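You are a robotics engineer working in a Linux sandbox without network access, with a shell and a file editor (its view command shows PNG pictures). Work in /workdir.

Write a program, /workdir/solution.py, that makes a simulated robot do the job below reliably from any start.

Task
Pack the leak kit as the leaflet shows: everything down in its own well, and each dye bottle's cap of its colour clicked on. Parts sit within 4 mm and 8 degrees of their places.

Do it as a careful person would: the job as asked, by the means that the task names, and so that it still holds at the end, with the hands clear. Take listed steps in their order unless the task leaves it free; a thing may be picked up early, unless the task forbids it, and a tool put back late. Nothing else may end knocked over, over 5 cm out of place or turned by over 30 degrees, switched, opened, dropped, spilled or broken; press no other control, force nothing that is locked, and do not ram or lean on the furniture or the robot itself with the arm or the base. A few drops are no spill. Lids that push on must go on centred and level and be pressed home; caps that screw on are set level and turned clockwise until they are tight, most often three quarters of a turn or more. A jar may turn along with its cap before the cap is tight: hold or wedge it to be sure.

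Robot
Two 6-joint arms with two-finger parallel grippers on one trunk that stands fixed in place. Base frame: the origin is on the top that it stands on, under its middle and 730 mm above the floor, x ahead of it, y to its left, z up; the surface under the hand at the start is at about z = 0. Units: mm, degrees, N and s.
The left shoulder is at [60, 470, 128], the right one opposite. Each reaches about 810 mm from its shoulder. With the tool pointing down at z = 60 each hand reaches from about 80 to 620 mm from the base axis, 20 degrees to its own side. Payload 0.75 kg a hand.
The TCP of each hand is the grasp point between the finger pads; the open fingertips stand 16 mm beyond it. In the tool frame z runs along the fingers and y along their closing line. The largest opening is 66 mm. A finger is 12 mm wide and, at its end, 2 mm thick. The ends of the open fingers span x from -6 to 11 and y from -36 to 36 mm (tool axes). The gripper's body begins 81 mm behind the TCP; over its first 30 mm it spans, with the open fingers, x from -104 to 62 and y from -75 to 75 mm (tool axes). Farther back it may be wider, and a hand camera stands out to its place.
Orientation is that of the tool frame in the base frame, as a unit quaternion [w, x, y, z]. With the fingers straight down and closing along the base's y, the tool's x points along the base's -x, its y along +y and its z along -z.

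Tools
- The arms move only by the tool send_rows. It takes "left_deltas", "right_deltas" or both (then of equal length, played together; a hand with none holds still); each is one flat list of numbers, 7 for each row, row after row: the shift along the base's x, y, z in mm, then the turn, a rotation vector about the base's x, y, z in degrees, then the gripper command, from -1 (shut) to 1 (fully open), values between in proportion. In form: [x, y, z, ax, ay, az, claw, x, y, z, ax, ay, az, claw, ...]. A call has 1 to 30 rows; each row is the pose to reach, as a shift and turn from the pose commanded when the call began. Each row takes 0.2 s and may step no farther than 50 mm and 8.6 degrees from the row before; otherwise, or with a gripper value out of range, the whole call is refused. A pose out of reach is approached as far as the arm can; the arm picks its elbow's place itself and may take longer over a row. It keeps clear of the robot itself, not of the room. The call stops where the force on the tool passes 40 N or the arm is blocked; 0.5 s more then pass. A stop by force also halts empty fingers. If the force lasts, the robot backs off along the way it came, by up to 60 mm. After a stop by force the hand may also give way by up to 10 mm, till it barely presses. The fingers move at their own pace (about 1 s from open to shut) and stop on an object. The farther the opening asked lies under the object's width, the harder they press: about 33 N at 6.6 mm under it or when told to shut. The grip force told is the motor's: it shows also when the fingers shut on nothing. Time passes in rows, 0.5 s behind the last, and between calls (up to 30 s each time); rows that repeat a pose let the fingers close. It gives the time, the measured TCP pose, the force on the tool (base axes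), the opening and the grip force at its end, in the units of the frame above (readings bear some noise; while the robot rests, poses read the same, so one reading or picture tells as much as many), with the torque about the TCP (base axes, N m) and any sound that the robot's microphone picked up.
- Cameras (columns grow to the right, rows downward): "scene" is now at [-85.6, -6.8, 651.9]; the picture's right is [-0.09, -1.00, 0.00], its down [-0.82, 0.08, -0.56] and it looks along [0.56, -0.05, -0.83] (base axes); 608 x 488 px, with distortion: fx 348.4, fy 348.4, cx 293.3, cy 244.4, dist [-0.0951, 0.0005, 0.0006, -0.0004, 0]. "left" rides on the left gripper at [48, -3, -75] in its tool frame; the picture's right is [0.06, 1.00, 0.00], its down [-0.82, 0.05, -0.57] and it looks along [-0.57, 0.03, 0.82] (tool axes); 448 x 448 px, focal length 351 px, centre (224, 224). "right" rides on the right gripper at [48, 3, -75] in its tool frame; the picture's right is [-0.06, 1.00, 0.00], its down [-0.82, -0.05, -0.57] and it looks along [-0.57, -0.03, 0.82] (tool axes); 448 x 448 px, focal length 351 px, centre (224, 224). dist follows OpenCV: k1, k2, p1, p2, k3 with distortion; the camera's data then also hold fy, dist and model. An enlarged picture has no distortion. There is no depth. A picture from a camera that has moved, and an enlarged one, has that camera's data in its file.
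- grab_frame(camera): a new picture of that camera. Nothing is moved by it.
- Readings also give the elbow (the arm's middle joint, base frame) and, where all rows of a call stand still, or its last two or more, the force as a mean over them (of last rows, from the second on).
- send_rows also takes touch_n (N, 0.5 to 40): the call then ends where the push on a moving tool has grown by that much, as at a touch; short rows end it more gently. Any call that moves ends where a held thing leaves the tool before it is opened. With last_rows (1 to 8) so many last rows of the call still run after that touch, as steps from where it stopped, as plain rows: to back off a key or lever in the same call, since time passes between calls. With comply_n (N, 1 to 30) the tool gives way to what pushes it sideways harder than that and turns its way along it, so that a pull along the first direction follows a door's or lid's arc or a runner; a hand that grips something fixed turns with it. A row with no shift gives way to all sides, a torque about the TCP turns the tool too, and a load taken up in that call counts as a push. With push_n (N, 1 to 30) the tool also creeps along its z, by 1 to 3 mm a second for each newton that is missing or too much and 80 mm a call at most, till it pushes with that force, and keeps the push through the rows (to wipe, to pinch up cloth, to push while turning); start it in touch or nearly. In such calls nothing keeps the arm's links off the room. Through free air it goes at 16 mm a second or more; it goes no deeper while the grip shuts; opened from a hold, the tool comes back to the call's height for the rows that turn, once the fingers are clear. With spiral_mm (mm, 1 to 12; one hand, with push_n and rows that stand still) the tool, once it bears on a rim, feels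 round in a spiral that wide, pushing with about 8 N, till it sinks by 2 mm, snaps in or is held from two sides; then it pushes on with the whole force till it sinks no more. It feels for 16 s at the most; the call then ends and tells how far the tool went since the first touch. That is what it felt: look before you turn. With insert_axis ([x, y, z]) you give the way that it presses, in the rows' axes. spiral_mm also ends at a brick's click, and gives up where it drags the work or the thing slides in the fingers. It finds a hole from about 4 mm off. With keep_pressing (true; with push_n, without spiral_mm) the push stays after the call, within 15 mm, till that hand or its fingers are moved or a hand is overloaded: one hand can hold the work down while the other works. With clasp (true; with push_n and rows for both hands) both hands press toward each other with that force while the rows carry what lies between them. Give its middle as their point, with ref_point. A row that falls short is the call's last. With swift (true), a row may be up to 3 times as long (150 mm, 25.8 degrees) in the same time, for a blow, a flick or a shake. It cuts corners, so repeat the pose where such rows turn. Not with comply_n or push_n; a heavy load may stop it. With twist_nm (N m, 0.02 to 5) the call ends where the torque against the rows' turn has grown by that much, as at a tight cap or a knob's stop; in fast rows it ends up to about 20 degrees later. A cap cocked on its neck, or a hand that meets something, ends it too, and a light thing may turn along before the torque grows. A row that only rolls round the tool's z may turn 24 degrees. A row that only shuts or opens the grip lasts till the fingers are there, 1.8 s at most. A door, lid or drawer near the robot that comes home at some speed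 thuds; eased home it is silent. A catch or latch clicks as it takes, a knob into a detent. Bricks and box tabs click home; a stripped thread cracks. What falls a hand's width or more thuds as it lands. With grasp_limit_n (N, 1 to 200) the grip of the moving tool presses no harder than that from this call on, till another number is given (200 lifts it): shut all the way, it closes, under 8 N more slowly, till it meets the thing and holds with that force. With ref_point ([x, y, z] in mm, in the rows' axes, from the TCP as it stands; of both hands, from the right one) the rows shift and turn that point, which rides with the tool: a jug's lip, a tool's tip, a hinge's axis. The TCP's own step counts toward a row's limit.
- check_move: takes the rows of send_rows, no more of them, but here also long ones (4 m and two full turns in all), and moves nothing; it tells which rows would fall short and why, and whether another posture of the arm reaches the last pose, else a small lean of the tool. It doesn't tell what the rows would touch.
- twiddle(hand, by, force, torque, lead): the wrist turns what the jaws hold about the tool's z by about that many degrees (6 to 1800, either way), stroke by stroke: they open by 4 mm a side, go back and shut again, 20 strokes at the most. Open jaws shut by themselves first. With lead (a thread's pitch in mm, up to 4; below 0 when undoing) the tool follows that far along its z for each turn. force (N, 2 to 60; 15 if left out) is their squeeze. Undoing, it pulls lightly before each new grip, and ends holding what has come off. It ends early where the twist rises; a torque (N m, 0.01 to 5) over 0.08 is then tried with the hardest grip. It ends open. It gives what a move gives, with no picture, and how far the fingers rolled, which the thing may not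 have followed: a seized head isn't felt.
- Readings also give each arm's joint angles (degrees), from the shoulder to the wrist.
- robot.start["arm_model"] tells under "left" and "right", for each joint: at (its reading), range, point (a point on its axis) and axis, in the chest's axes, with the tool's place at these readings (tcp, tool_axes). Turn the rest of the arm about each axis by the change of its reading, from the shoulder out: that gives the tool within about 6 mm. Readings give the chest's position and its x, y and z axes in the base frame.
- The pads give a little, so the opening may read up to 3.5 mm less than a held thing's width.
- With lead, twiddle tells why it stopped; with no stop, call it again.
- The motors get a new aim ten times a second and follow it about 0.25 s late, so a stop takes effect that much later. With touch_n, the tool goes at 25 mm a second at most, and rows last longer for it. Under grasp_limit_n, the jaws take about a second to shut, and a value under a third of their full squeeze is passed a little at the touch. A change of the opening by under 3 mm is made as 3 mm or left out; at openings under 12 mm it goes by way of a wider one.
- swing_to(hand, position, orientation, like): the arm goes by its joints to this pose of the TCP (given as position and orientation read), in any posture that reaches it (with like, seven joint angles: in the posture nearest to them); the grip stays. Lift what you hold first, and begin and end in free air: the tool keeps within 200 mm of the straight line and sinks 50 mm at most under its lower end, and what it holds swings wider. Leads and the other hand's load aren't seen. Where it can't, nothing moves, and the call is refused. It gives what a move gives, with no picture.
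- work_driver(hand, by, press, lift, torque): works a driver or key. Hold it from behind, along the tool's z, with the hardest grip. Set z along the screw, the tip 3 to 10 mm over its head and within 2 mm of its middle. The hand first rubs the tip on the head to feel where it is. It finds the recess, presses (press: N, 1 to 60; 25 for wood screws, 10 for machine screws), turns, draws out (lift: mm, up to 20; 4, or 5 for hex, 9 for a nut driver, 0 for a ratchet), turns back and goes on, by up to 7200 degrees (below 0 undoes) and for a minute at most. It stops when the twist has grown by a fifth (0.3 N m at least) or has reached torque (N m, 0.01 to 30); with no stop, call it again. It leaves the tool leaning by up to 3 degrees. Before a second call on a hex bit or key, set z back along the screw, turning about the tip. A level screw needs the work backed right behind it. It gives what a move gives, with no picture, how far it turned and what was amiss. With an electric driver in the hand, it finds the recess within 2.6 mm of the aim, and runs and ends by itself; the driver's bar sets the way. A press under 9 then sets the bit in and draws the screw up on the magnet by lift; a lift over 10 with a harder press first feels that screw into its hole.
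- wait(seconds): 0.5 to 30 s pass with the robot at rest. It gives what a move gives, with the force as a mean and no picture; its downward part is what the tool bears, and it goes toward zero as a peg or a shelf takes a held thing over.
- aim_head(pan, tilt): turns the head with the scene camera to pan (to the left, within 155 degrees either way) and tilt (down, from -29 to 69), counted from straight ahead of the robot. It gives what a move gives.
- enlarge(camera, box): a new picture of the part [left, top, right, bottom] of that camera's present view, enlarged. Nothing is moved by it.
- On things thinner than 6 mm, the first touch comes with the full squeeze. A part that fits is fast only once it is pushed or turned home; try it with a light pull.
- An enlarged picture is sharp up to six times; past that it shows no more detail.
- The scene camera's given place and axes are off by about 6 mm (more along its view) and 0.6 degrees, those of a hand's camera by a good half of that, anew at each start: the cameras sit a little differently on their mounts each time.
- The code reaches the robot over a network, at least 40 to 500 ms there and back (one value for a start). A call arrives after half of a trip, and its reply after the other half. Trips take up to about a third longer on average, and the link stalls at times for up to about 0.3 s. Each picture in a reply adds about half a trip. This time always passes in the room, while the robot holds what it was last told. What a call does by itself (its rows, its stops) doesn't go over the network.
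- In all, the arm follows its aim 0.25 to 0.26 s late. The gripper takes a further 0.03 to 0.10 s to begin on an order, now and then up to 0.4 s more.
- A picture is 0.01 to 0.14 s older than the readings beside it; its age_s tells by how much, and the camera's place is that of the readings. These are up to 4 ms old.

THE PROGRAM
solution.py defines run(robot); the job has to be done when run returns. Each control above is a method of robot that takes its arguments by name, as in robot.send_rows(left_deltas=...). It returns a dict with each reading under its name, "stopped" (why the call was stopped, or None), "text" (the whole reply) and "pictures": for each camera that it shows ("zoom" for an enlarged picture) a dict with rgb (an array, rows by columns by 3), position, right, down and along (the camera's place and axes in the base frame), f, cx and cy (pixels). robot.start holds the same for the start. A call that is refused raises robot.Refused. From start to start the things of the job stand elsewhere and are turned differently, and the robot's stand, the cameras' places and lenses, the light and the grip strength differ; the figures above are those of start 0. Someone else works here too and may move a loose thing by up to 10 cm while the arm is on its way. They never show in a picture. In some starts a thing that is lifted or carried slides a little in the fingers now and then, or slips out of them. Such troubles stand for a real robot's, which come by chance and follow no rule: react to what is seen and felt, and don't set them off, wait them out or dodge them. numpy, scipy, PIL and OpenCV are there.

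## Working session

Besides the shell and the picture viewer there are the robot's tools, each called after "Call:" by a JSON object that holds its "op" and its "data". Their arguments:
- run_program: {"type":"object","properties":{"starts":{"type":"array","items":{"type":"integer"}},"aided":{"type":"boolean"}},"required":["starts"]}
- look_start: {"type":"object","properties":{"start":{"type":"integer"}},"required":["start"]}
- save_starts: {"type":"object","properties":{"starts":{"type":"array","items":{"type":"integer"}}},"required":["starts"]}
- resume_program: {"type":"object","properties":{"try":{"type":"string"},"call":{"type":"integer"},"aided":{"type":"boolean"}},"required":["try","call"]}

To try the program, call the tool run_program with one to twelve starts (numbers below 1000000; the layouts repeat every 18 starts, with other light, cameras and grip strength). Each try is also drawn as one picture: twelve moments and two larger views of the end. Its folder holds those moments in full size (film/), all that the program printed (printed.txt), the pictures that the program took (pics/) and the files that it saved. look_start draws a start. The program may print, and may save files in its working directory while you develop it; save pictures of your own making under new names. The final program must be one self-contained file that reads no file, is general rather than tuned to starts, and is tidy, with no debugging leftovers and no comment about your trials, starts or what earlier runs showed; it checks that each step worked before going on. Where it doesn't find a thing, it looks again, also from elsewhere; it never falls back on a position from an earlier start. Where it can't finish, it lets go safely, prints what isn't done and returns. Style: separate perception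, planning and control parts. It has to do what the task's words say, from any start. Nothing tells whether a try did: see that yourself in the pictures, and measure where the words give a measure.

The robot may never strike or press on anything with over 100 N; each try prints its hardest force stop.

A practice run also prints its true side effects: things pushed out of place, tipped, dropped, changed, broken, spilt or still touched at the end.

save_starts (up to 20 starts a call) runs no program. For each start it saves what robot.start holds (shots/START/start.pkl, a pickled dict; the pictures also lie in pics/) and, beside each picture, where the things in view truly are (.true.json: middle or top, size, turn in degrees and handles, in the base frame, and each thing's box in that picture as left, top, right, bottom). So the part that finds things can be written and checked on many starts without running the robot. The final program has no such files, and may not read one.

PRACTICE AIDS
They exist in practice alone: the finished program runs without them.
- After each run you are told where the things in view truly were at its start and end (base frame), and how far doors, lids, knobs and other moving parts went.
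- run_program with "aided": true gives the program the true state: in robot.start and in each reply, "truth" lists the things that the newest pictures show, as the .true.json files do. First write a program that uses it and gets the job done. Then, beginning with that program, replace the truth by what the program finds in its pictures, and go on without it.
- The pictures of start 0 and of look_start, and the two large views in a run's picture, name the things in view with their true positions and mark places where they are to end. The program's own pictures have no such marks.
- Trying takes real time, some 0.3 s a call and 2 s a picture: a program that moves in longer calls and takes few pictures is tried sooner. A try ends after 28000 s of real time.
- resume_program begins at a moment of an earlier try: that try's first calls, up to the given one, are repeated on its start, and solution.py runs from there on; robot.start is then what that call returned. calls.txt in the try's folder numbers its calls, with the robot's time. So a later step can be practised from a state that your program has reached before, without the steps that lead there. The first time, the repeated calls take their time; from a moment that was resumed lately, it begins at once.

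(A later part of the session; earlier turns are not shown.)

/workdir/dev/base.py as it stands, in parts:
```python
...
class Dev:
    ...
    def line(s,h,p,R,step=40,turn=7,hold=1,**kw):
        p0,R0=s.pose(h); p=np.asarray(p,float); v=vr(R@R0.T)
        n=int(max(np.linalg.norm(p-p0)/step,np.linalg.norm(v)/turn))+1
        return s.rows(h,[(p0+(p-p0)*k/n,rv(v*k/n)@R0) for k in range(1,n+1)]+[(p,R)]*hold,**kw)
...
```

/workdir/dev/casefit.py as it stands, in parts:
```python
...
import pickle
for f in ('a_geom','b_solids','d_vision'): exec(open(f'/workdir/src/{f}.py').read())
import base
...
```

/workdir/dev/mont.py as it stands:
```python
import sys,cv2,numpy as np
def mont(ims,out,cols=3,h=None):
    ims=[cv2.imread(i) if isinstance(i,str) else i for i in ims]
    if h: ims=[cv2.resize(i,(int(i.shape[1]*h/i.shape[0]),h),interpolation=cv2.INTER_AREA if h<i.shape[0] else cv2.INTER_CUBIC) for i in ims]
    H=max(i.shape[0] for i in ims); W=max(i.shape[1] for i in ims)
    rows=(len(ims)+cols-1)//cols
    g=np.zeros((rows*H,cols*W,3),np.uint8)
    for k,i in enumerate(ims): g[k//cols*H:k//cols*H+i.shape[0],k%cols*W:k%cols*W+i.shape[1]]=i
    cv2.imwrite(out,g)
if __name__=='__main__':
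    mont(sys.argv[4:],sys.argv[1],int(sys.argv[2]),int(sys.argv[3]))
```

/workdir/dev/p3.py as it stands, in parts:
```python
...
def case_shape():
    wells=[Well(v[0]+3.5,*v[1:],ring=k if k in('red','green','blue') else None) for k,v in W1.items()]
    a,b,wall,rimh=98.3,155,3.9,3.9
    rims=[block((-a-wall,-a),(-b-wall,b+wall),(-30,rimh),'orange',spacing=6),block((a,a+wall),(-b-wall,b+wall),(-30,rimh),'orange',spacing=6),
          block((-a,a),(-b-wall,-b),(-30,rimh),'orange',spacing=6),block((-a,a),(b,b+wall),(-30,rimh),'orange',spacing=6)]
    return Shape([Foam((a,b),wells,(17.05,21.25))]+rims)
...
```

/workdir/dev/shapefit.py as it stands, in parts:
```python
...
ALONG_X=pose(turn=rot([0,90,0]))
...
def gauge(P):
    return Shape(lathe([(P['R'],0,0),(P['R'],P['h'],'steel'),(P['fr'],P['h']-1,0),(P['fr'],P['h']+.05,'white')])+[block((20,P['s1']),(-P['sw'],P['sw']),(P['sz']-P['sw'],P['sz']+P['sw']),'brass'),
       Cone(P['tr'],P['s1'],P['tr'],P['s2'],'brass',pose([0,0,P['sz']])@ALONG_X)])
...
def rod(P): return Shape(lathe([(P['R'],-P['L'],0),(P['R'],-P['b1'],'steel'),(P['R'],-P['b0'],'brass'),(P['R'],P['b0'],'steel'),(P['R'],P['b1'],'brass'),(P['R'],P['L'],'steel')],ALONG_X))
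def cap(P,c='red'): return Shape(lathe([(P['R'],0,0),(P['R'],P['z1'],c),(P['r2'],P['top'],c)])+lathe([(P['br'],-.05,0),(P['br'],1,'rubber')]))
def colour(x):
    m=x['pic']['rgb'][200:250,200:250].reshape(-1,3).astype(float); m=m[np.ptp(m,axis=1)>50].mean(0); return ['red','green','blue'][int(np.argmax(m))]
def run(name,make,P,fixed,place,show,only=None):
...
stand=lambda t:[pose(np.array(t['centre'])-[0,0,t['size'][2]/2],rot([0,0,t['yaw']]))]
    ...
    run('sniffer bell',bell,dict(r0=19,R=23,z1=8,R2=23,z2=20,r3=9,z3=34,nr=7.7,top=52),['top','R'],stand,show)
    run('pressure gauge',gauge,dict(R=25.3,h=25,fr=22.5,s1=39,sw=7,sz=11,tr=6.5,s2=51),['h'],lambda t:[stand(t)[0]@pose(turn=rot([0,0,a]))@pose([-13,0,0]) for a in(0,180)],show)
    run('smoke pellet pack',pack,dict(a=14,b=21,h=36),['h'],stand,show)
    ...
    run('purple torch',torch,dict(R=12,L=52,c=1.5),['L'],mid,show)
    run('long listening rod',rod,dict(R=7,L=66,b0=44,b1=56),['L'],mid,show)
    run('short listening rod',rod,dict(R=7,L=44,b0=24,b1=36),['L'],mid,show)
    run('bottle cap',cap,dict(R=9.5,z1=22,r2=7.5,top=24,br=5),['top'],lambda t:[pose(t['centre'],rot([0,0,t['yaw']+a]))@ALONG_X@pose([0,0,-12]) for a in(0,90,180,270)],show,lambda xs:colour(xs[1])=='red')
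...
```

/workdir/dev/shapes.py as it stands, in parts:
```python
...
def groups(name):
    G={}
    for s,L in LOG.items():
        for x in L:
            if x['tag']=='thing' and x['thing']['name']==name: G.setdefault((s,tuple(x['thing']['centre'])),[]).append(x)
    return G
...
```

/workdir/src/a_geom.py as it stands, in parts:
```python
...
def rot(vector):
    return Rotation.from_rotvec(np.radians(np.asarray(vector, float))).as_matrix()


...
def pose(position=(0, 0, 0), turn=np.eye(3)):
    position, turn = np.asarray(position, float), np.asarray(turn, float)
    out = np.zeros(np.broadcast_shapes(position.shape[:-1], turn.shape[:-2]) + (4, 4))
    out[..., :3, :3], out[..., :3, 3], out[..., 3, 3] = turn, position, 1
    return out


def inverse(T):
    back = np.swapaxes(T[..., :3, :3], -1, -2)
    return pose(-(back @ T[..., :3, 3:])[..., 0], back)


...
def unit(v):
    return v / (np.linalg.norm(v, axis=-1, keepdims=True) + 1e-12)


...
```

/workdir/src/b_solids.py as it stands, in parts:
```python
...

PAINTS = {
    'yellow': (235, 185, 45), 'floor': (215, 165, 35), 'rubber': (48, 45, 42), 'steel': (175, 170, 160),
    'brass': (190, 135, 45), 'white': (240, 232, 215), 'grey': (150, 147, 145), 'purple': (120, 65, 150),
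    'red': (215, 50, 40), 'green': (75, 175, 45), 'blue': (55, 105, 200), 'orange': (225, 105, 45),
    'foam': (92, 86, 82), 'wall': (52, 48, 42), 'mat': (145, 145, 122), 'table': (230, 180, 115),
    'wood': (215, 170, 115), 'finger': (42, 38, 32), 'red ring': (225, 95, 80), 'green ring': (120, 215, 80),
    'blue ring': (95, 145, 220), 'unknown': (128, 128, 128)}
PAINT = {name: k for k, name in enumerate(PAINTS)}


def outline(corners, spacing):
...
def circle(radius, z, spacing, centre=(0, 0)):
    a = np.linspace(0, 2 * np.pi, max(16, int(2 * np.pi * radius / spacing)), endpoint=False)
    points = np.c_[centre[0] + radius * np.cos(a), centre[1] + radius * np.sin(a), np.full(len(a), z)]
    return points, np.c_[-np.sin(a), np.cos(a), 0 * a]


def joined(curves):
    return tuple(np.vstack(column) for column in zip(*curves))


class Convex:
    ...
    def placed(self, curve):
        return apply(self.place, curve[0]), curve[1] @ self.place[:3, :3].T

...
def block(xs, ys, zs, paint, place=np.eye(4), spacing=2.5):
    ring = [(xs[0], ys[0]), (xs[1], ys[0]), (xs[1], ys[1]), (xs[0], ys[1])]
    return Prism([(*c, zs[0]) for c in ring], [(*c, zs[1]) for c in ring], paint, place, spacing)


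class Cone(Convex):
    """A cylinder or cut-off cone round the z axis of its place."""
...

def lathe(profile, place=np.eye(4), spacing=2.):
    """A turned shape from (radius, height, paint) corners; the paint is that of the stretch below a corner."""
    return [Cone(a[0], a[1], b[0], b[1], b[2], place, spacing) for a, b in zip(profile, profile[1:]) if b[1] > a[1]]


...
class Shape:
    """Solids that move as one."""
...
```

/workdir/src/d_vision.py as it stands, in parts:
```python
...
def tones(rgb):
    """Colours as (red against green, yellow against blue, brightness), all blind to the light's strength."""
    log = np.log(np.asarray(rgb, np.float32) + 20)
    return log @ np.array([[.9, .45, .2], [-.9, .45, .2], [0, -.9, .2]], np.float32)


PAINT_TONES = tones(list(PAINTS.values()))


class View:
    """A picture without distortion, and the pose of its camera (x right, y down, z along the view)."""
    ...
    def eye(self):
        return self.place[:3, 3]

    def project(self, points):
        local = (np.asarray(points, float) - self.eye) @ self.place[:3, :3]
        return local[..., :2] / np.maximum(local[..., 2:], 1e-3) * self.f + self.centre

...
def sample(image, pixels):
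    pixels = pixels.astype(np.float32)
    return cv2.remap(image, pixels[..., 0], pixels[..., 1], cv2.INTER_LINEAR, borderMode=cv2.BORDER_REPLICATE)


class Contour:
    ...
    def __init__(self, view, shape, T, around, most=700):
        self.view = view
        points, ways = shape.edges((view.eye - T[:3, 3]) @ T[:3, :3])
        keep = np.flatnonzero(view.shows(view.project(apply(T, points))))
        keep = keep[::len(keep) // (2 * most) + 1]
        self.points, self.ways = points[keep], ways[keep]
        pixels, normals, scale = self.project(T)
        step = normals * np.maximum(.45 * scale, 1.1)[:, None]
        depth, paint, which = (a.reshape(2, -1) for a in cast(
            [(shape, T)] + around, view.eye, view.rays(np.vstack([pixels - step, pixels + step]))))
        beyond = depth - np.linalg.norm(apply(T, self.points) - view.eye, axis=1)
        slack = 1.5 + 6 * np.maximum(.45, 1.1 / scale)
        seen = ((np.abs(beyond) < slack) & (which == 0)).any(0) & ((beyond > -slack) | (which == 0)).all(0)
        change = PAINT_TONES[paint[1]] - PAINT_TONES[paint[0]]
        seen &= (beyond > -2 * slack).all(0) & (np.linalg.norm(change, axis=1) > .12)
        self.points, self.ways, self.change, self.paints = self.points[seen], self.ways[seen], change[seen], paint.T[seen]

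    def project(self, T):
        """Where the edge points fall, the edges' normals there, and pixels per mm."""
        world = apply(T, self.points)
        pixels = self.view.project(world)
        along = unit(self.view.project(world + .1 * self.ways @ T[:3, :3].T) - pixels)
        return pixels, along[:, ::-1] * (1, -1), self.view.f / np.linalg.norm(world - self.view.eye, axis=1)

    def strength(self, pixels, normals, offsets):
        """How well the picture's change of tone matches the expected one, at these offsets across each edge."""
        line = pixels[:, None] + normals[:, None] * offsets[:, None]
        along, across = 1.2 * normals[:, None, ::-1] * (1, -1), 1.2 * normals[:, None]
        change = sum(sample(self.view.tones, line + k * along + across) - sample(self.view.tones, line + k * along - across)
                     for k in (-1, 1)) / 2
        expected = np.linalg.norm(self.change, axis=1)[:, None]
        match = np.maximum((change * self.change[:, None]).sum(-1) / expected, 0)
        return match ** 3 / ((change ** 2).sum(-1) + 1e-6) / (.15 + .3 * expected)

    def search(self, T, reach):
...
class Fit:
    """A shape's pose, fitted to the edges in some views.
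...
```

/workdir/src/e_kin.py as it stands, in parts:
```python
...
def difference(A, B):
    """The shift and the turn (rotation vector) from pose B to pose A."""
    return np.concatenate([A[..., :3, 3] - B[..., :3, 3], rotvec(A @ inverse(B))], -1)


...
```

Call:
{"op": "run_program", "data": {"starts": [4,13,14], "aided": true}}

```text
start 4: the program ran to its end; ended at 14 s after 32 calls; force stops 0; side effects: none; picture: runs/011_start4/film.png
truly, at the start (base frame, mm): widest drain bung middle [484.0, 331.0, 37.0], turned -87.0 degrees; wide drain bung middle [429.0, -282.0, 37.0], turned 95.0 degrees; narrow drain bung middle [475.0, 235.0, 37.0], turned -96.0 degrees; narrowest drain bung middle [582.0, -474.0, 37.0], turned 55.0 degrees; dye bottle middle [383.0, 329.0, 48.0], turned 54.0 degrees; dye bottle middle [307.0, -331.0, 14.0], turned 102.0 degrees; dye bottle middle [334.0, 177.0, 36.0], turned 136.0 degrees; sniffer bell middle [573.0, -354.0, 38.0], turned 142.0 degrees; pressure gauge middle [667.0, -471.0, 25.0], turned 151.0 degrees; smoke pellet pack middle [628.0, 308.0, 30.0], turned 41.0 degrees; purple torch middle [655.0, -210.0, 31.0], turned 90.0 degrees; long listening rod middle [655.0, -55.0, 26.0], turned 90.0 degrees; short listening rod middle [655.0, 100.0, 26.0], turned 90.0 degrees; bottle cap middle [690.0, -87.0, 22.0], turned 33.0 degrees; bottle cap middle [712.0, 193.0, 21.0], turned 156.0 degrees; bottle cap middle [493.0, -346.0, 22.0], turned -20.0 degrees
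truly, at the end (base frame, mm): widest drain bung middle [484.0, 331.0, 37.0], turned -87.0 degrees; wide drain bung middle [429.0, -282.0, 37.0], turned 95.0 degrees; narrow drain bung middle [475.0, 235.0, 37.0], turned -96.0 degrees; narrowest drain bung middle [582.0, -474.0, 37.0], turned 55.0 degrees; dye bottle middle [383.0, 329.0, 48.0], turned 54.0 degrees; dye bottle middle [307.0, -331.0, 14.0], turned 102.0 degrees; dye bottle middle [334.0, 177.0, 36.0], turned 136.0 degrees; sniffer bell middle [573.0, -354.0, 38.0], turned 142.0 degrees; pressure gauge middle [667.0, -471.0, 25.0], turned 151.0 degrees; smoke pellet pack middle [628.0, 308.0, 30.0], turned 41.0 degrees; purple torch middle [655.0, -210.0, 31.0], turned 90.0 degrees; long listening rod middle [655.0, -55.0, 26.0], turned 90.0 degrees; short listening rod middle [655.0, 100.0, 26.0], turned 90.0 degrees; bottle cap middle [690.0, -87.0, 22.0], turned 33.0 degrees; bottle cap middle [712.0, 193.0, 21.0], turned 156.0 degrees; bottle cap middle [493.0, -346.0, 22.0], turned -20.0 degrees

start 13: the program ran to its end; ended at 18 s after 32 calls; force stops 0; side effects: none; picture: runs/011_start13/film.png
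truly, at the start (base frame, mm): widest drain bung middle [379.0, 304.0, 37.0], turned -156.0 degrees; wide drain bung middle [385.0, -309.0, 37.0], turned 13.0 degrees; narrow drain bung middle [439.0, 136.0, 37.0], turned -18.0 degrees; narrowest drain bung middle [369.0, -453.0, 37.0], turned 97.0 degrees; dye bottle middle [526.0, 227.0, 48.0], turned -151.0 degrees; dye bottle middle [316.0, -372.0, 14.0], turned 89.0 degrees; dye bottle middle [454.0, 195.0, 48.0], turned 12.0 degrees; sniffer bell middle [524.0, -393.0, 38.0], turned -85.0 degrees; pressure gauge middle [699.0, -325.0, 25.0], turned 46.0 degrees; smoke pellet pack middle [508.0, 287.0, 30.0], turned 87.0 degrees; purple torch middle [655.0, -210.0, 31.0], turned 90.0 degrees; long listening rod middle [655.0, -55.0, 26.0], turned 90.0 degrees; short listening rod middle [655.0, 100.0, 26.0], turned 90.0 degrees; bottle cap middle [588.0, -433.0, 22.0], turned -125.0 degrees; bottle cap middle [650.0, 312.0, 22.0], turned -13.0 degrees; bottle cap middle [508.0, -266.0, 22.0], turned -62.0 degrees
truly, at the end (base frame, mm): widest drain bung middle [379.0, 304.0, 37.0], turned -156.0 degrees; wide drain bung middle [385.0, -309.0, 37.0], turned 13.0 degrees; narrow drain bung middle [439.0, 136.0, 37.0], turned -18.0 degrees; narrowest drain bung middle [369.0, -453.0, 37.0], turned 97.0 degrees; dye bottle middle [526.0, 227.0, 48.0], turned -151.0 degrees; dye bottle middle [316.0, -372.0, 14.0], turned 89.0 degrees; dye bottle middle [454.0, 195.0, 48.0], turned 12.0 degrees; sniffer bell middle [524.0, -393.0, 38.0], turned -85.0 degrees; pressure gauge middle [699.0, -325.0, 25.0], turned 46.0 degrees; smoke pellet pack middle [508.0, 287.0, 30.0], turned 87.0 degrees; purple torch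 middle [655.0, -210.0, 31.0], turned 90.0 degrees; long listening rod middle [655.0, -55.0, 26.0], turned 90.0 degrees; short listening rod middle [655.0, 100.0, 26.0], turned 90.0 degrees; bottle cap middle [588.0, -433.0, 22.0], turned -125.0 degrees; bottle cap middle [650.0, 312.0, 22.0], turned -13.0 degrees; bottle cap middle [508.0, -266.0, 22.0], turned -62.0 degrees

start 14: the program ran to its end; ended at 15 s after 32 calls; force stops 0; side effects: none; picture: runs/011_start14/film.png
truly, at the start (base frame, mm): widest drain bung middle [629.0, 201.0, 37.0], turned -87.0 degrees; wide drain bung middle [275.0, -382.0, 25.0], turned 108.0 degrees; narrow drain bung middle [365.0, 160.0, 37.0], turned 90.0 degrees; narrowest drain bung middle [541.0, -407.0, 37.0], turned -52.0 degrees; dye bottle middle [523.0, 256.0, 48.0], turned -147.0 degrees; dye bottle middle [366.0, -273.0, 48.0], turned -177.0 degrees; dye bottle middle [245.0, 260.0, 14.0], turned 88.0 degrees; sniffer bell middle [631.0, -448.0, 38.0], turned -7.0 degrees; pressure gauge middle [467.0, -370.0, 25.0], turned 0.0 degrees; smoke pellet pack middle [474.0, 281.0, 30.0], turned 4.0 degrees; purple torch middle [605.0, -210.0, 31.0], turned 90.0 degrees; long listening rod middle [605.0, -55.0, 26.0], turned 90.0 degrees; short listening rod middle [605.0, 100.0, 26.0], turned 90.0 degrees; bottle cap middle [501.0, -255.0, 22.0], turned -166.0 degrees; bottle cap middle [620.0, 289.0, 22.0], turned -128.0 degrees; bottle cap middle [410.0, -465.0, 22.0], turned -150.0 degrees
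truly, at the end (base frame, mm): widest drain bung middle [629.0, 201.0, 37.0], turned -87.0 degrees; wide drain bung middle [275.0, -382.0, 25.0], turned 108.0 degrees; narrow drain bung middle [365.0, 160.0, 37.0], turned 90.0 degrees; narrowest drain bung middle [541.0, -407.0, 37.0], turned -52.0 degrees; dye bottle middle [523.0, 256.0, 48.0], turned -147.0 degrees; dye bottle middle [366.0, -273.0, 48.0], turned -177.0 degrees; dye bottle middle [245.0, 260.0, 14.0], turned 88.0 degrees; sniffer bell middle [631.0, -448.0, 38.0], turned -7.0 degrees; pressure gauge middle [467.0, -370.0, 25.0], turned 0.0 degrees; smoke pellet pack middle [474.0, 281.0, 30.0], turned 4.0 degrees; purple torch middle [605.0, -210.0, 31.0], turned 90.0 degrees; long listening rod middle [605.0, -55.0, 26.0], turned 90.0 degrees; short listening rod middle [605.0, 100.0, 26.0], turned 90.0 degrees; bottle cap middle [501.0, -255.0, 22.0], turned -166.0 degrees; bottle cap middle [620.0, 289.0, 22.0], turned -128.0 degrees; bottle cap middle [410.0, -465.0, 22.0], turned -150.0 degrees
```

```bash
cd /workdir; cat > dev/scenedata.py <<'E'
import pickle,glob
SC={int(p.split('start')[1].split('/')[0]):pickle.load(open(p,'rb')) for p in glob.glob('/workdir/runs/01[01]_start*/log.pkl')}
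SC={k:v for k,v in sorted(SC.items()) if len(v)>20}
E
cat > tmp/g.py <<'E'
import sys; sys.path.insert(0,'/workdir/dev')
from casefit import *
from scenedata import SC
ims=[[x['pic']['rgb'][...,::-1] for x in SC[k] if x['tag']=='leaflet'][0] for k in (9,13,4)]
ims+=[x['pic']['rgb'][...,::-1] for x in SC[4] if x['tag']=='tile'][4:7]
mont(ims,'tmp/a.png',3)
E
python3 tmp/g.py
```

```text
(no output)
```

View /workdir/tmp/a.png

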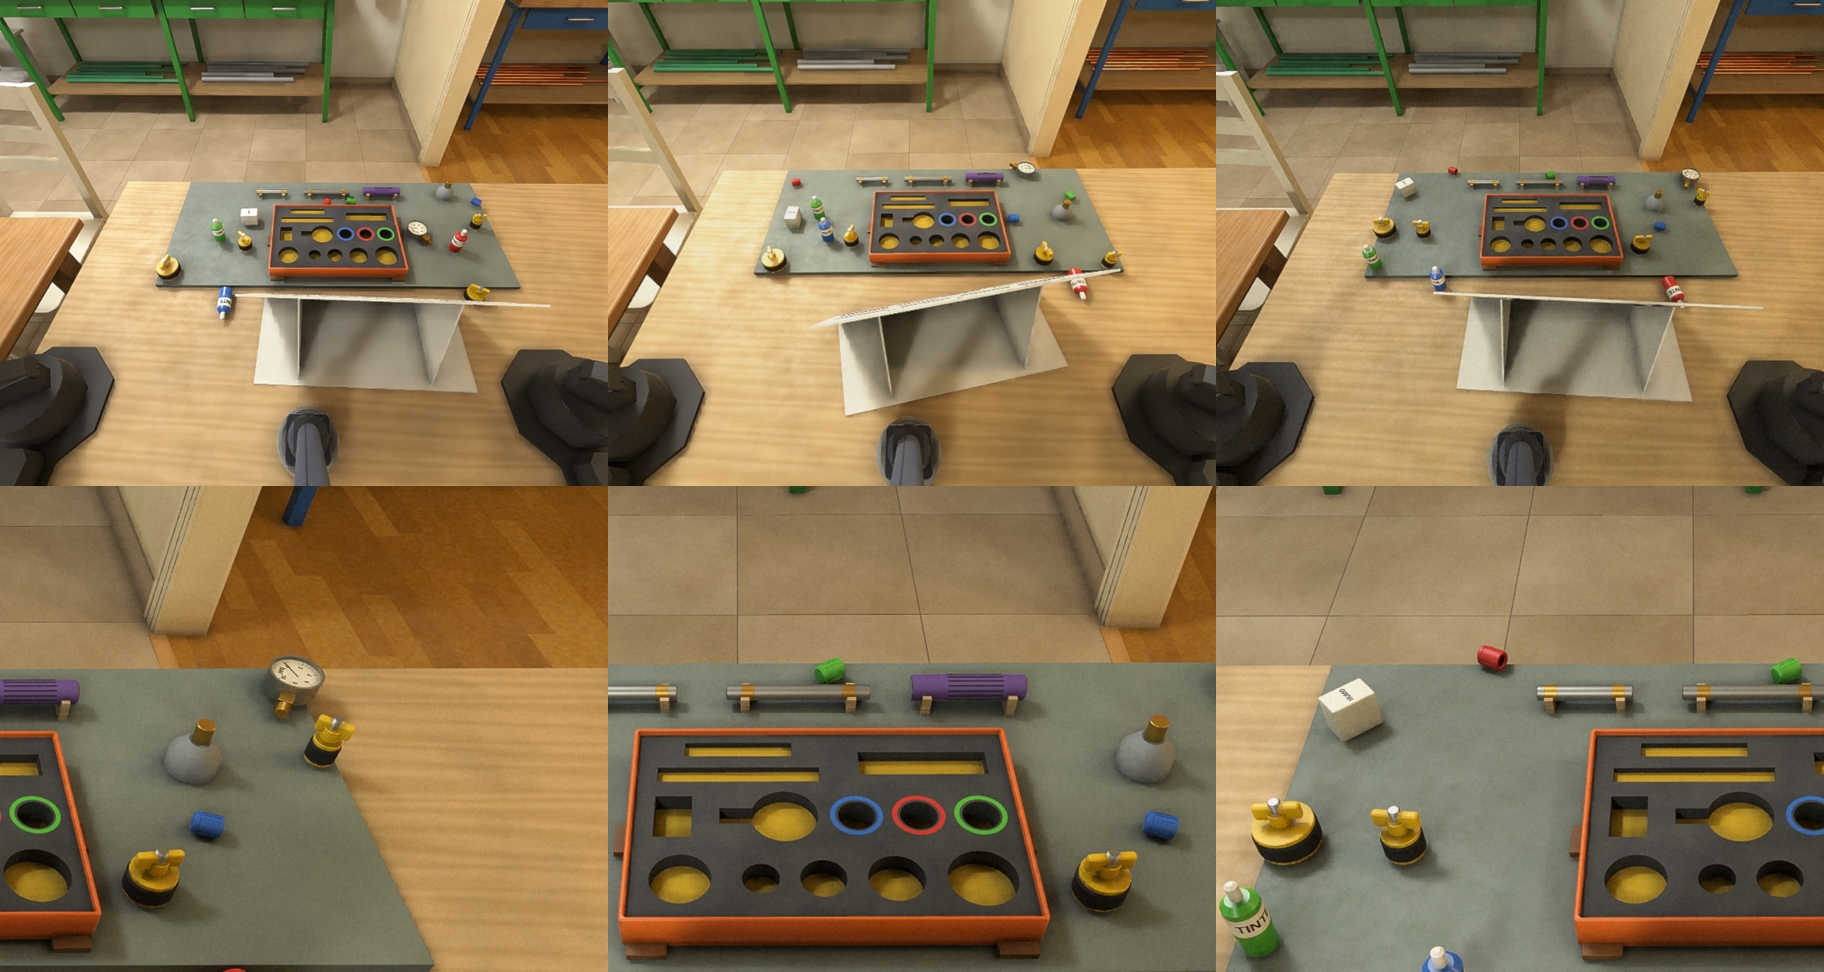

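```bash
cd /workdir; cat > tmp/g.py <<'E'
import sys; sys.path.insert(0,'/workdir/dev')
from shapes import *
def plane(x,c,u,w,su,sw,ppm,step=10):
    v=View(x['pic'],x['cam']); a=np.arange(-su*ppm,su*ppm)/ppm; b=np.arange(-sw*ppm,sw*ppm)/ppm
    im=sample(v.rgb,v.project(np.array(c)+a[None,:,None]*np.array(u)-b[:,None,None]*np.array(w)))[...,::-1].copy()
    for g in range(-200,200,step):
        col=(0,0,255) if g==0 else (255,255,255)
        cv2.line(im,((g+su)*ppm,0),((g+su)*ppm,3000),col,1); cv2.line(im,(0,(g+sw)*ppm),(3000,(g+sw)*ppm),col,1)
    return im
ims=[]
for n in('long listening rod','short listening rod','purple torch'):
    xs=[x for g in groups(n).values() for x in g]
    for x in xs: print(n,np.round(x['cam'][:3,3]-x['thing']['centre']))
    x=max(xs,key=lambda x:unit(x['cam'][:3,3]-x['thing']['centre'])[2]); ims.append(plane(x,x['thing']['centre'],-Y,X,80,30,5))
    x=max(xs,key=lambda x:abs(unit(x['cam'][:3,3]-x['thing']['centre'])[0])); ims.append(plane(x,x['thing']['centre'],-Y,Z,80,30,5))
    x=max(xs,key=lambda x:abs(unit(x['cam'][:3,3]-x['thing']['centre'])[1])); s=np.sign((x['cam'][:3,3]-x['thing']['centre'])[1])
    ims.append(plane(x,np.array(x['thing']['centre'])+[0,s*(x['thing']['size'][0]/2-10),0],X,Z,40,30,5))
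mont([np.hstack(ims[k:k+3]) for k in(0,3,6)],'tmp/a.png',1)
E
python3 tmp/g.py
```

```text
long listening rod [  -5. -222.  131.]
long listening rod [-122.  -62.  143.]
long listening rod [-290.    6.  139.]
long listening rod [-118.   38.  166.]
short listening rod [-192.  265.  135.]
short listening rod [-115.   57.  162.]
short listening rod [-129.  191.  137.]
short listening rod [-146.   51.  145.]
purple torch [  -6. -266.  132.]
purple torch [-114.  -96.  170.]
purple torch [ 10. -48. 172.]
purple torch [-236.   81.  145.]
purple torch [-131.  -53.  178.]
purple torch [-53.  38. 179.]
```

View /workdir/tmp/a.png

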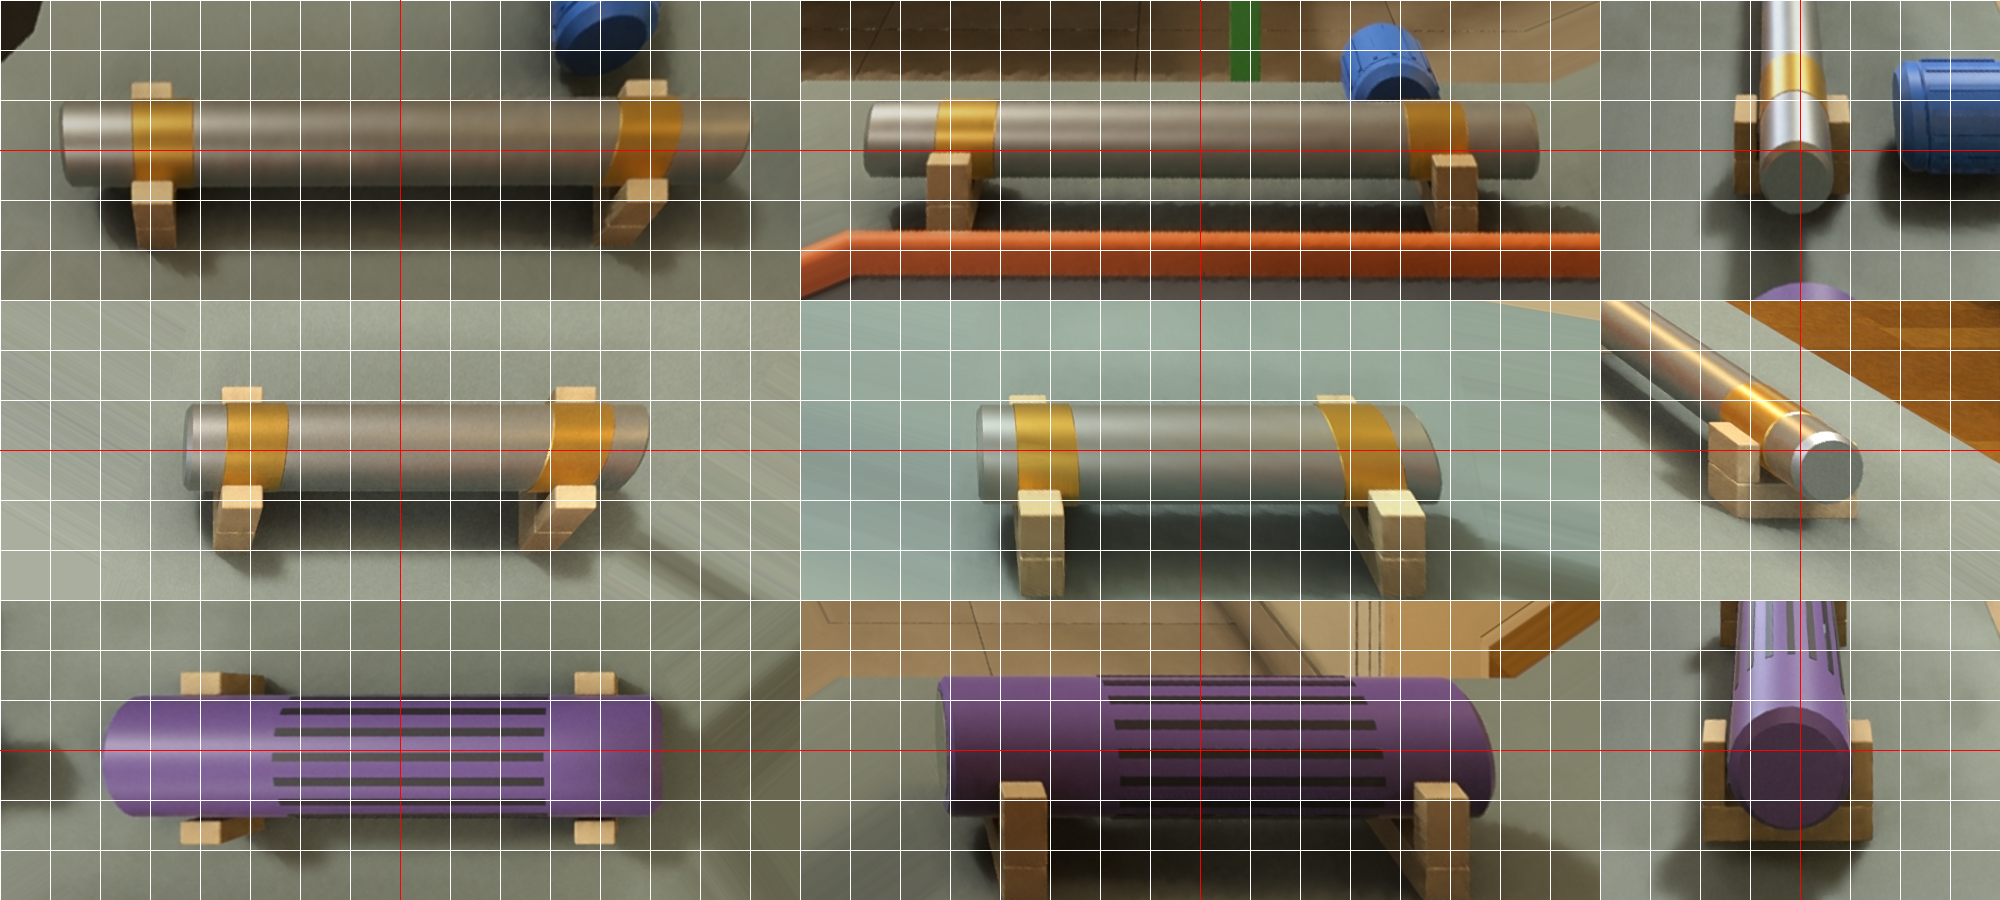

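```bash
cd /workdir; python3 - <<'E'
import re
s=open('src/b_solids.py').read()
s=s.replace('''def lathe(profile,''','''class Cup(Cone):
    """A cylinder that is open at the end z1, with a floor at the given level."""

    def __init__(self, radius, z0, z1, paint, bore, level, floor, place=np.eye(4)):
        super().__init__(radius, z0, radius, z1, paint, place)
        self.bore, self.level, self.floor = bore, level, PAINT[floor]
        self.creases = joined([self.creases] + [self.placed(circle(bore, z, 2.)) for z in (z1, level)])

    def hit(self, origin, rays):
        t, paint = super().hit(origin, rays)
        origin, rays = (origin - self.place[:3, 3]) @ self.place[:3, :3], rays @ self.place[:3, :3]
        mouth, bottom = ((z - origin[2]) / np.minimum(rays[:, 2], -1e-9) for z in (self.z1, self.level))
        enters, lands = (np.linalg.norm(origin[:2] + s[:, None] * rays[:, :2], axis=1) < self.bore for s in (mouth, bottom))
        enters &= mouth > 0
        return np.where(enters, np.where(lands, bottom, (mouth + bottom) / 2), t), np.where(enters & lands, self.floor, paint)


def lathe(profile,''')
open('src/b_solids.py','w').write(s)
s=open('src/d_vision.py').read()
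s=s.replace('''PAINT_TONES = tones(list(PAINTS.values()))
''','''PAINT_TONES = tones(list(PAINTS.values()))
FICKLE = np.isin(list(PAINTS), ['steel', 'grey', 'white', 'unknown'])
''')
s=s.replace('''        seen &= (beyond > -2 * slack).all(0) & (np.linalg.norm(change, axis=1) > .12)
        self.points, self.ways, self.change, self.paints = self.points[seen], self.ways[seen], change[seen], paint.T[seen]
''','''        seen &= (beyond > -2 * slack).all(0) & (paint[0] != paint[1]) & (paint != PAINT['finger']).all(0)
        fickle = FICKLE[paint].any(0) & (np.linalg.norm(change[:, :2], axis=1) < .35) & (np.abs(change[:, 2]) < .45)
        seen &= fickle | (np.linalg.norm(change, axis=1) > .12)
        self.points, self.ways, self.change, self.fickle = self.points[seen], self.ways[seen], change[seen], fickle[seen]
''')
s=s.replace('''        match = np.maximum((change * self.change[:, None]).sum(-1) / expected, 0)
        return match ** 3 / ((change ** 2).sum(-1) + 1e-6) / (.15 + .3 * expected)
''','''        match, size = np.maximum((change * self.change[:, None]).sum(-1) / (expected + 1e-6), 0), np.linalg.norm(change, axis=-1)
        return np.where(self.fickle[:, None], size / .2, match ** 3 / (size ** 2 + 1e-6) / (.15 + .3 * expected))
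''')
open('src/d_vision.py','w').write(s)
s=open('dev/shapefit.py').read()
s=s.replace("""lathe([(P['R'],0,0),(P['R'],P['h'],'steel'),(P['fr'],P['h']-1,0),(P['fr'],P['h']+.05,'white')])+""","""lathe([(P['r0'],0,0),(P['r0'],P['z0'],'steel'),(P['R'],P['z0'],0),(P['R'],20,'steel')])+[Cup(P['R2'],20,P['h'],'steel',P['fr'],P['fz'],'white')]+""")
s=s.replace("dict(R=25.3,h=25,fr=22.5,s1=39,sw=7,sz=11,tr=6.5,s2=51),['h']","dict(r0=23,z0=3,R=25,R2=25.5,h=25,fr=23,fz=21,s1=39,sw=7,sz=11,tr=6.5,s2=51),['h']")
s=s.replace("b0=44,b1=56","b0=41.5,b1=53.5").replace("b0=24,b1=36","b0=25.7,b1=37.7")
s=s.replace("lathe([(P['R'],0,0),(P['R'],P['z1'],c),(P['r2'],P['top'],c)])+lathe([(P['br'],-.05,0),(P['br'],1,'rubber')])","lathe([(P['R'],2,0),(P['R'],P['z1'],c),(P['r2'],P['top'],c)])+[Cup(P['R'],-2,0,c,P['br'],-1.5,'rubber',pose(turn=rot([180,0,0])))]")
open('dev/shapefit.py','w').write(s)
E
python3 dev/shapefit.py rest | grep -v "round [012]"; python3 - <<'E'
import cv2
im=cv2.imread('/workdir/tmp/a.png'); cv2.imwrite('/workdir/tmp/a.png',cv2.vconcat([cv2.hconcat([im[:300,900:],im[300:600,:900]]),im[900:]]))
E
```

```text
round 3 q 0.985 min 0.95 med err 0.061 max step 0.14
r0=12.67? z0=1.30 R=14.13 l0=26.01 l1=45.48 z2=50.34 r3=8.45 z3=56.28 nr=4.87 z4=69.43 tr=2.34
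round 3 q 0.755 min 0.62 med err 0.104 max step 0.65
r0=20.11? z1=3.89? R2=23.06 z2=19.28? r3=9.06? z3=34.00? nr=7.94
round 3 q 0.642 min 0.45 med err 0.268 max step 0.25
r0=21.86 z0=4.25 R=24.85 R2=25.60 fr=23.23 fz=20.94 s1=39.82? sw=6.65 sz=10.71? tr=6.01 s2=51.56?
round 3 q 0.912 min 0.84 med err 0.062 max step 0.04
a=13.83 b=20.67
round 3 q 0.741 min 0.68 med err 0.141 max step 0.04
R=11.92 c=1.25
round 3 q 0.742 min 0.63 med err 0.119 max step 0.05
R=7.06 b0=41.26 b1=52.95
round 3 q 0.881 min 0.86 med err 0.081 max step 0.01
R=7.10 b0=25.61 b1=37.31
round 3 q 0.825 min 0.65 med err 0.105 max step 0.12
R=9.74 z1=21.62 r2=7.63 br=5.58?
```

View /workdir/tmp/a.png

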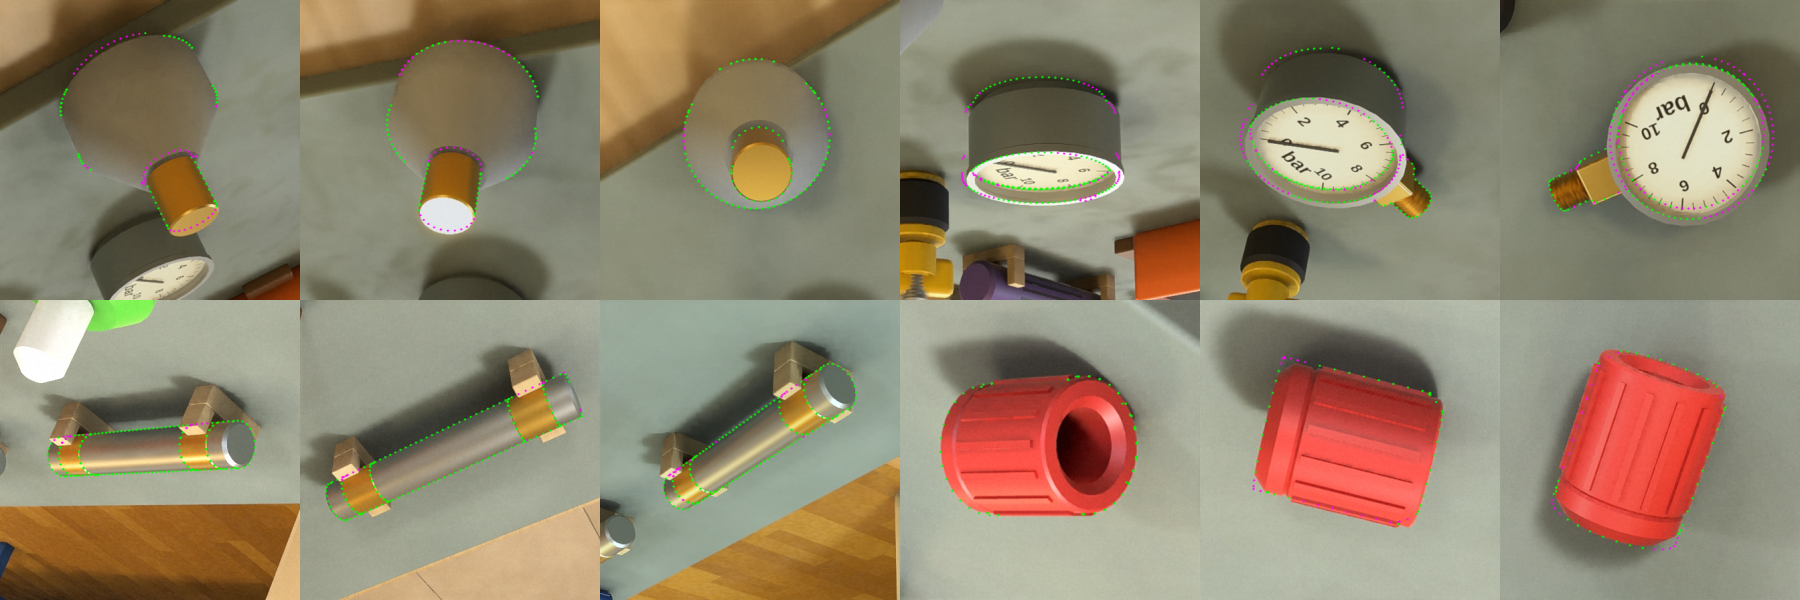

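```bash
cd /workdir; python3 - <<'E'
s=open('src/b_solids.py').read()
a=s.index('PAINTS = {'); b=s.index('PAINT = {')
s=s[:a]+'''PAINTS = {
    'yellow': (235, 185, 45), 'floor': (215, 165, 35), 'rubber': (48, 45, 42), 'steel': (175, 170, 160),
    'brass': (190, 135, 45), 'white': (240, 232, 215), 'grey': (150, 143, 135), 'purple': (120, 70, 135),
    'zinc': (110, 108, 96), 'dial': (235, 222, 185), 'orange': (225, 105, 45), 'foam': (92, 86, 82),
    'wall': (52, 48, 42), 'mat': (145, 145, 122), 'table': (230, 180, 115), 'wood': (205, 160, 100),
    'stop': (135, 90, 55), 'card': (215, 200, 175), 'finger': (42, 38, 32), 'unknown': (160, 140, 110),
    'red': (215, 50, 40), 'red ring': (225, 95, 80), 'red bore': (70, 8, 6),
    'green': (75, 175, 45), 'green ring': (120, 215, 80), 'green bore': (15, 55, 6),
    'blue': (60, 105, 180), 'blue ring': (95, 145, 220), 'blue bore': (10, 25, 60)}
'''+s[b:]
open('src/b_solids.py','w').write(s)
s=open('src/d_vision.py').read()
s=s.replace("['steel', 'grey', 'white', 'unknown']","['steel', 'grey', 'zinc', 'white', 'card', 'unknown']").replace("np.abs(change[:, 2]) < .45","np.abs(change[:, 2]) < .33")
open('src/d_vision.py','w').write(s)
E
cat > tmp/g.py <<'E'
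import sys; sys.path.insert(0,'/workdir/dev')
from shapefit import *
def gauge(P):
    return Shape(lathe([(P['r0'],0,0),(P['r0'],P['z0'],'zinc'),(P['R'],P['z0'],0),(P['R'],20,'zinc')])+[Cup(P['R2'],20,P['h'],'zinc',P['fr'],P['fz'],'dial')]+[block((20,P['s1']),(-P['sw'],P['sw']),(P['sz']-P['sw'],P['sz']+P['sw']),'brass'),
       Cone(P['tr'],P['s1'],P['tr'],P['s2'],'brass',pose([0,0,P['sz']])@ALONG_X)])
def cap(P,c='red'): return Shape(lathe([(P['R'],2,0),(P['R'],P['z1'],c),(P['r2'],P['top'],c)])+[Cup(P['R'],-2,0,c,P['br'],-1.9,c+' bore',pose(turn=rot([180,0,0])))])
show=[]
run('pressure gauge',gauge,dict(r0=22,z0=3,R=25,R2=25.5,h=25,fr=23,fz=21,s1=39,sw=6.7,sz=11,tr=6,s2=51),['h'],lambda t:[stand(t)[0]@pose(turn=rot([0,0,a]))@pose([-d,0,0]) for a in(0,180) for d in(10,12.5,15)],show)
for c in('red','green','blue'):
  run('bottle cap',lambda P:cap(P,c),dict(R=9.7,z1=21.6,r2=7.6,top=24,br=5.3),['top'],lambda t:[pose(t['centre'],rot([0,0,t['yaw']+a]))@ALONG_X@pose([0,0,-12]) for a in(0,90,180,270)],show,lambda xs:colour(xs[1])==c)
mont(show,'tmp/a.png',6,300)
E
python3 tmp/g.py | grep -v "round [012]"
```

```text
round 3 q 0.711 min 0.58 med err 0.120 max step 0.18
r0=22.05 z0=4.32 R=24.85 R2=25.62 fr=23.04 fz=20.96 s1=38.03? sw=6.56 sz=9.47? tr=6.01 s2=49.56?
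round 3 q 0.855 min 0.69 med err 0.098 max step 0.07
R=9.76 z1=21.48 r2=7.23 br=6.08
round 3 q 0.776 min 0.61 med err 0.115 max step 0.04
R=9.69 z1=21.49 r2=7.21 br=6.00
round 3 q 0.715 min 0.33 med err 0.221 max step 0.07
R=9.83 z1=20.83 r2=7.00 br=5.30?
```

View /workdir/tmp/a.png

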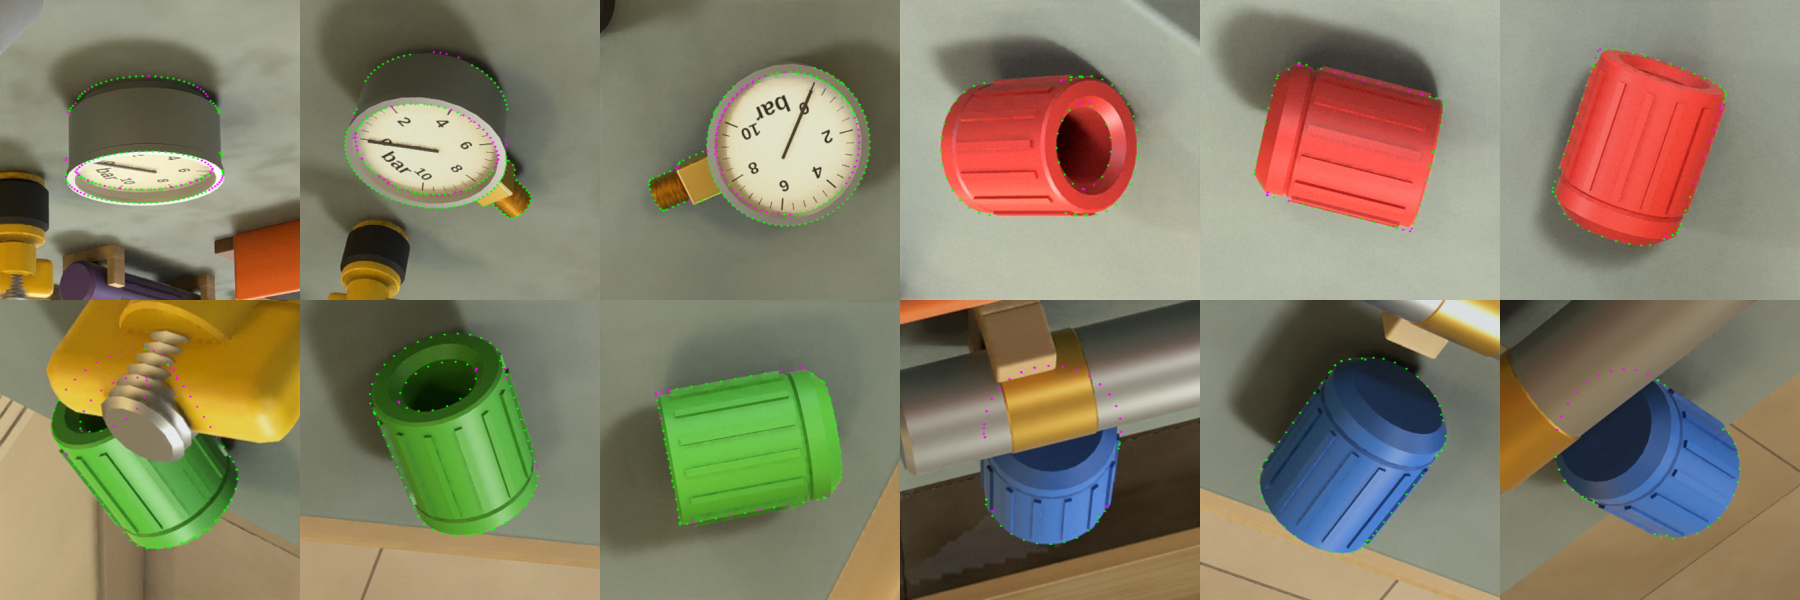

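```bash
cd /workdir; cat > tmp/g.py <<'E'
import sys; sys.path.insert(0,'/workdir/dev')
from casefit import *
from scenedata import SC
exec(open('dev/p3.py').read().split('FING=')[0])
S=case_shape(); ims=[]
for k in (9,4):
    L=SC[k]; rod=[t for t in L[1]['truth'] if t['name']=='long listening rod'][0]['centre']; C=pose([rod[0]-172,rod[1]-15,42])
    x=[x for x in L if x['tag']=='case'][0]; v=View(x['pic'])
    f=Fit([v],S,C,[],[20,20,20,1,1,2],reach=16); print(f.quality,difference(f.pose,C))
    fix=C@inverse(f.pose)
    for tag,z,xs,ys,ppm in(('case',12,(-150,260),(-450,450),1.6),('leaflet',3,(-400,-100),(-450,450),1.6)):
        v=View([x for x in L if x['tag']==tag][0]['pic']); v.place=fix@v.place
        a=np.arange(xs[1]*ppm,xs[0]*ppm,-1)/ppm; b=np.arange(ys[1]*ppm,ys[0]*ppm,-1)/ppm
        P=np.zeros((len(a),len(b),3)); P[...,0]=a[:,None]+C[0,3]; P[...,1]=b[None]+C[1,3]; P[...,2]=z
        im=sample(v.rgb,v.project(P))[...,::-1].copy()
        for g in range(-500,500,50):
            col=(0,0,255) if g==0 else (255,255,255)
            cv2.line(im,(int((ys[1]-g)*ppm),0),(int((ys[1]-g)*ppm),3000),col,1); cv2.line(im,(0,int((xs[1]-g)*ppm)),(3000,int((xs[1]-g)*ppm)),col,1)
        ims.append(im)
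cv2.imwrite('tmp/a.png',np.vstack(ims[:2]))
E
python3 tmp/g.py
```

```text
Traceback (most recent call last):
  File "/workdir/tmp/g.py", line 9, in <module>
    f=Fit([v],S,C,[],[20,20,20,1,1,2],reach=16); print(f.quality,difference(f.pose,C))
                                                                 ^^^^^^^^^^
NameError: name 'difference' is not defined
```

View /workdir/tmp/a.png

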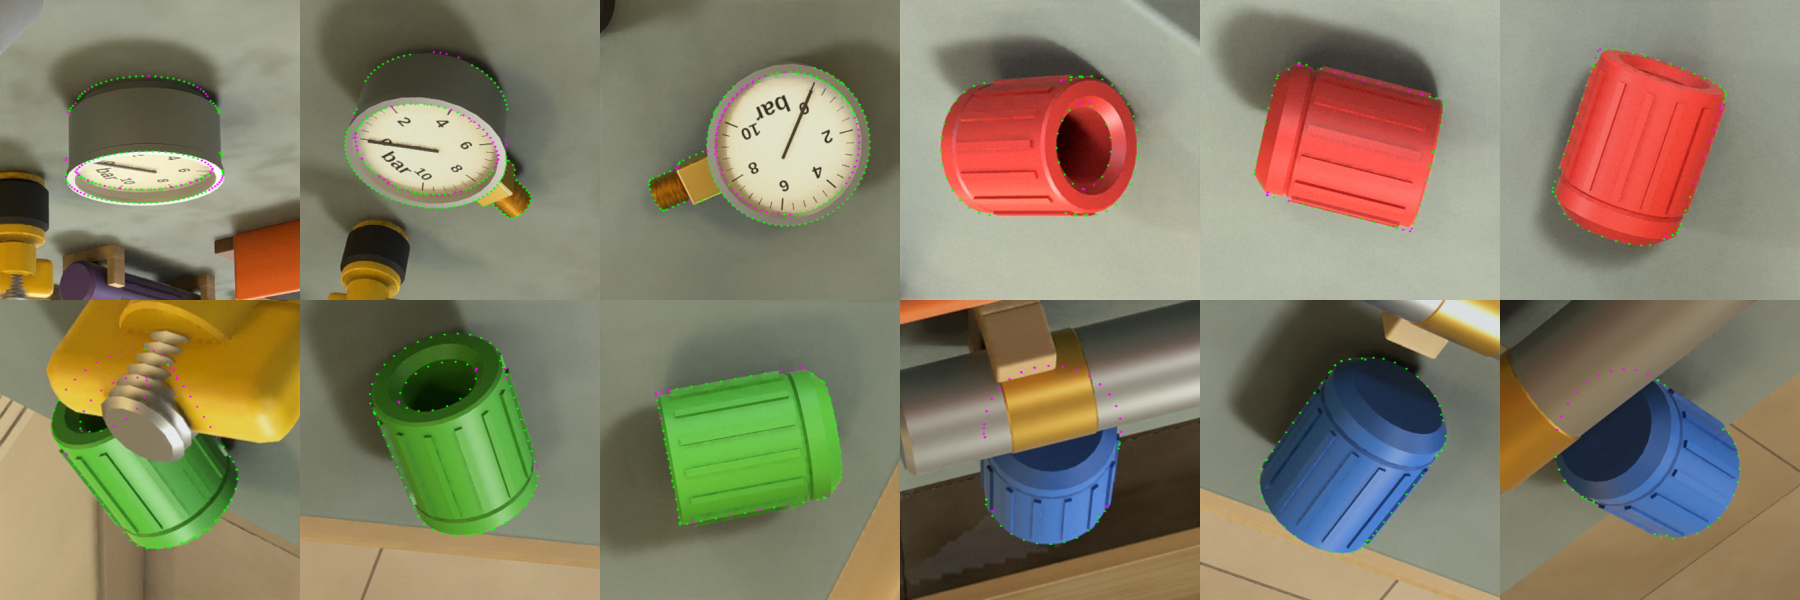

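```bash
cd /workdir; sed -i "s/for f in ('a_geom','b_solids','d_vision')/for f in ('a_geom','b_solids','d_vision','e_kin')/" dev/casefit.py; python3 tmp/g.py
```

```text
0.8751500600240096 [ 0.51 -9.47  6.86  0.17  0.08 -0.26]
0.9111644657863145 [-1.25 -0.61  4.77 -0.12  0.15  0.18]
```

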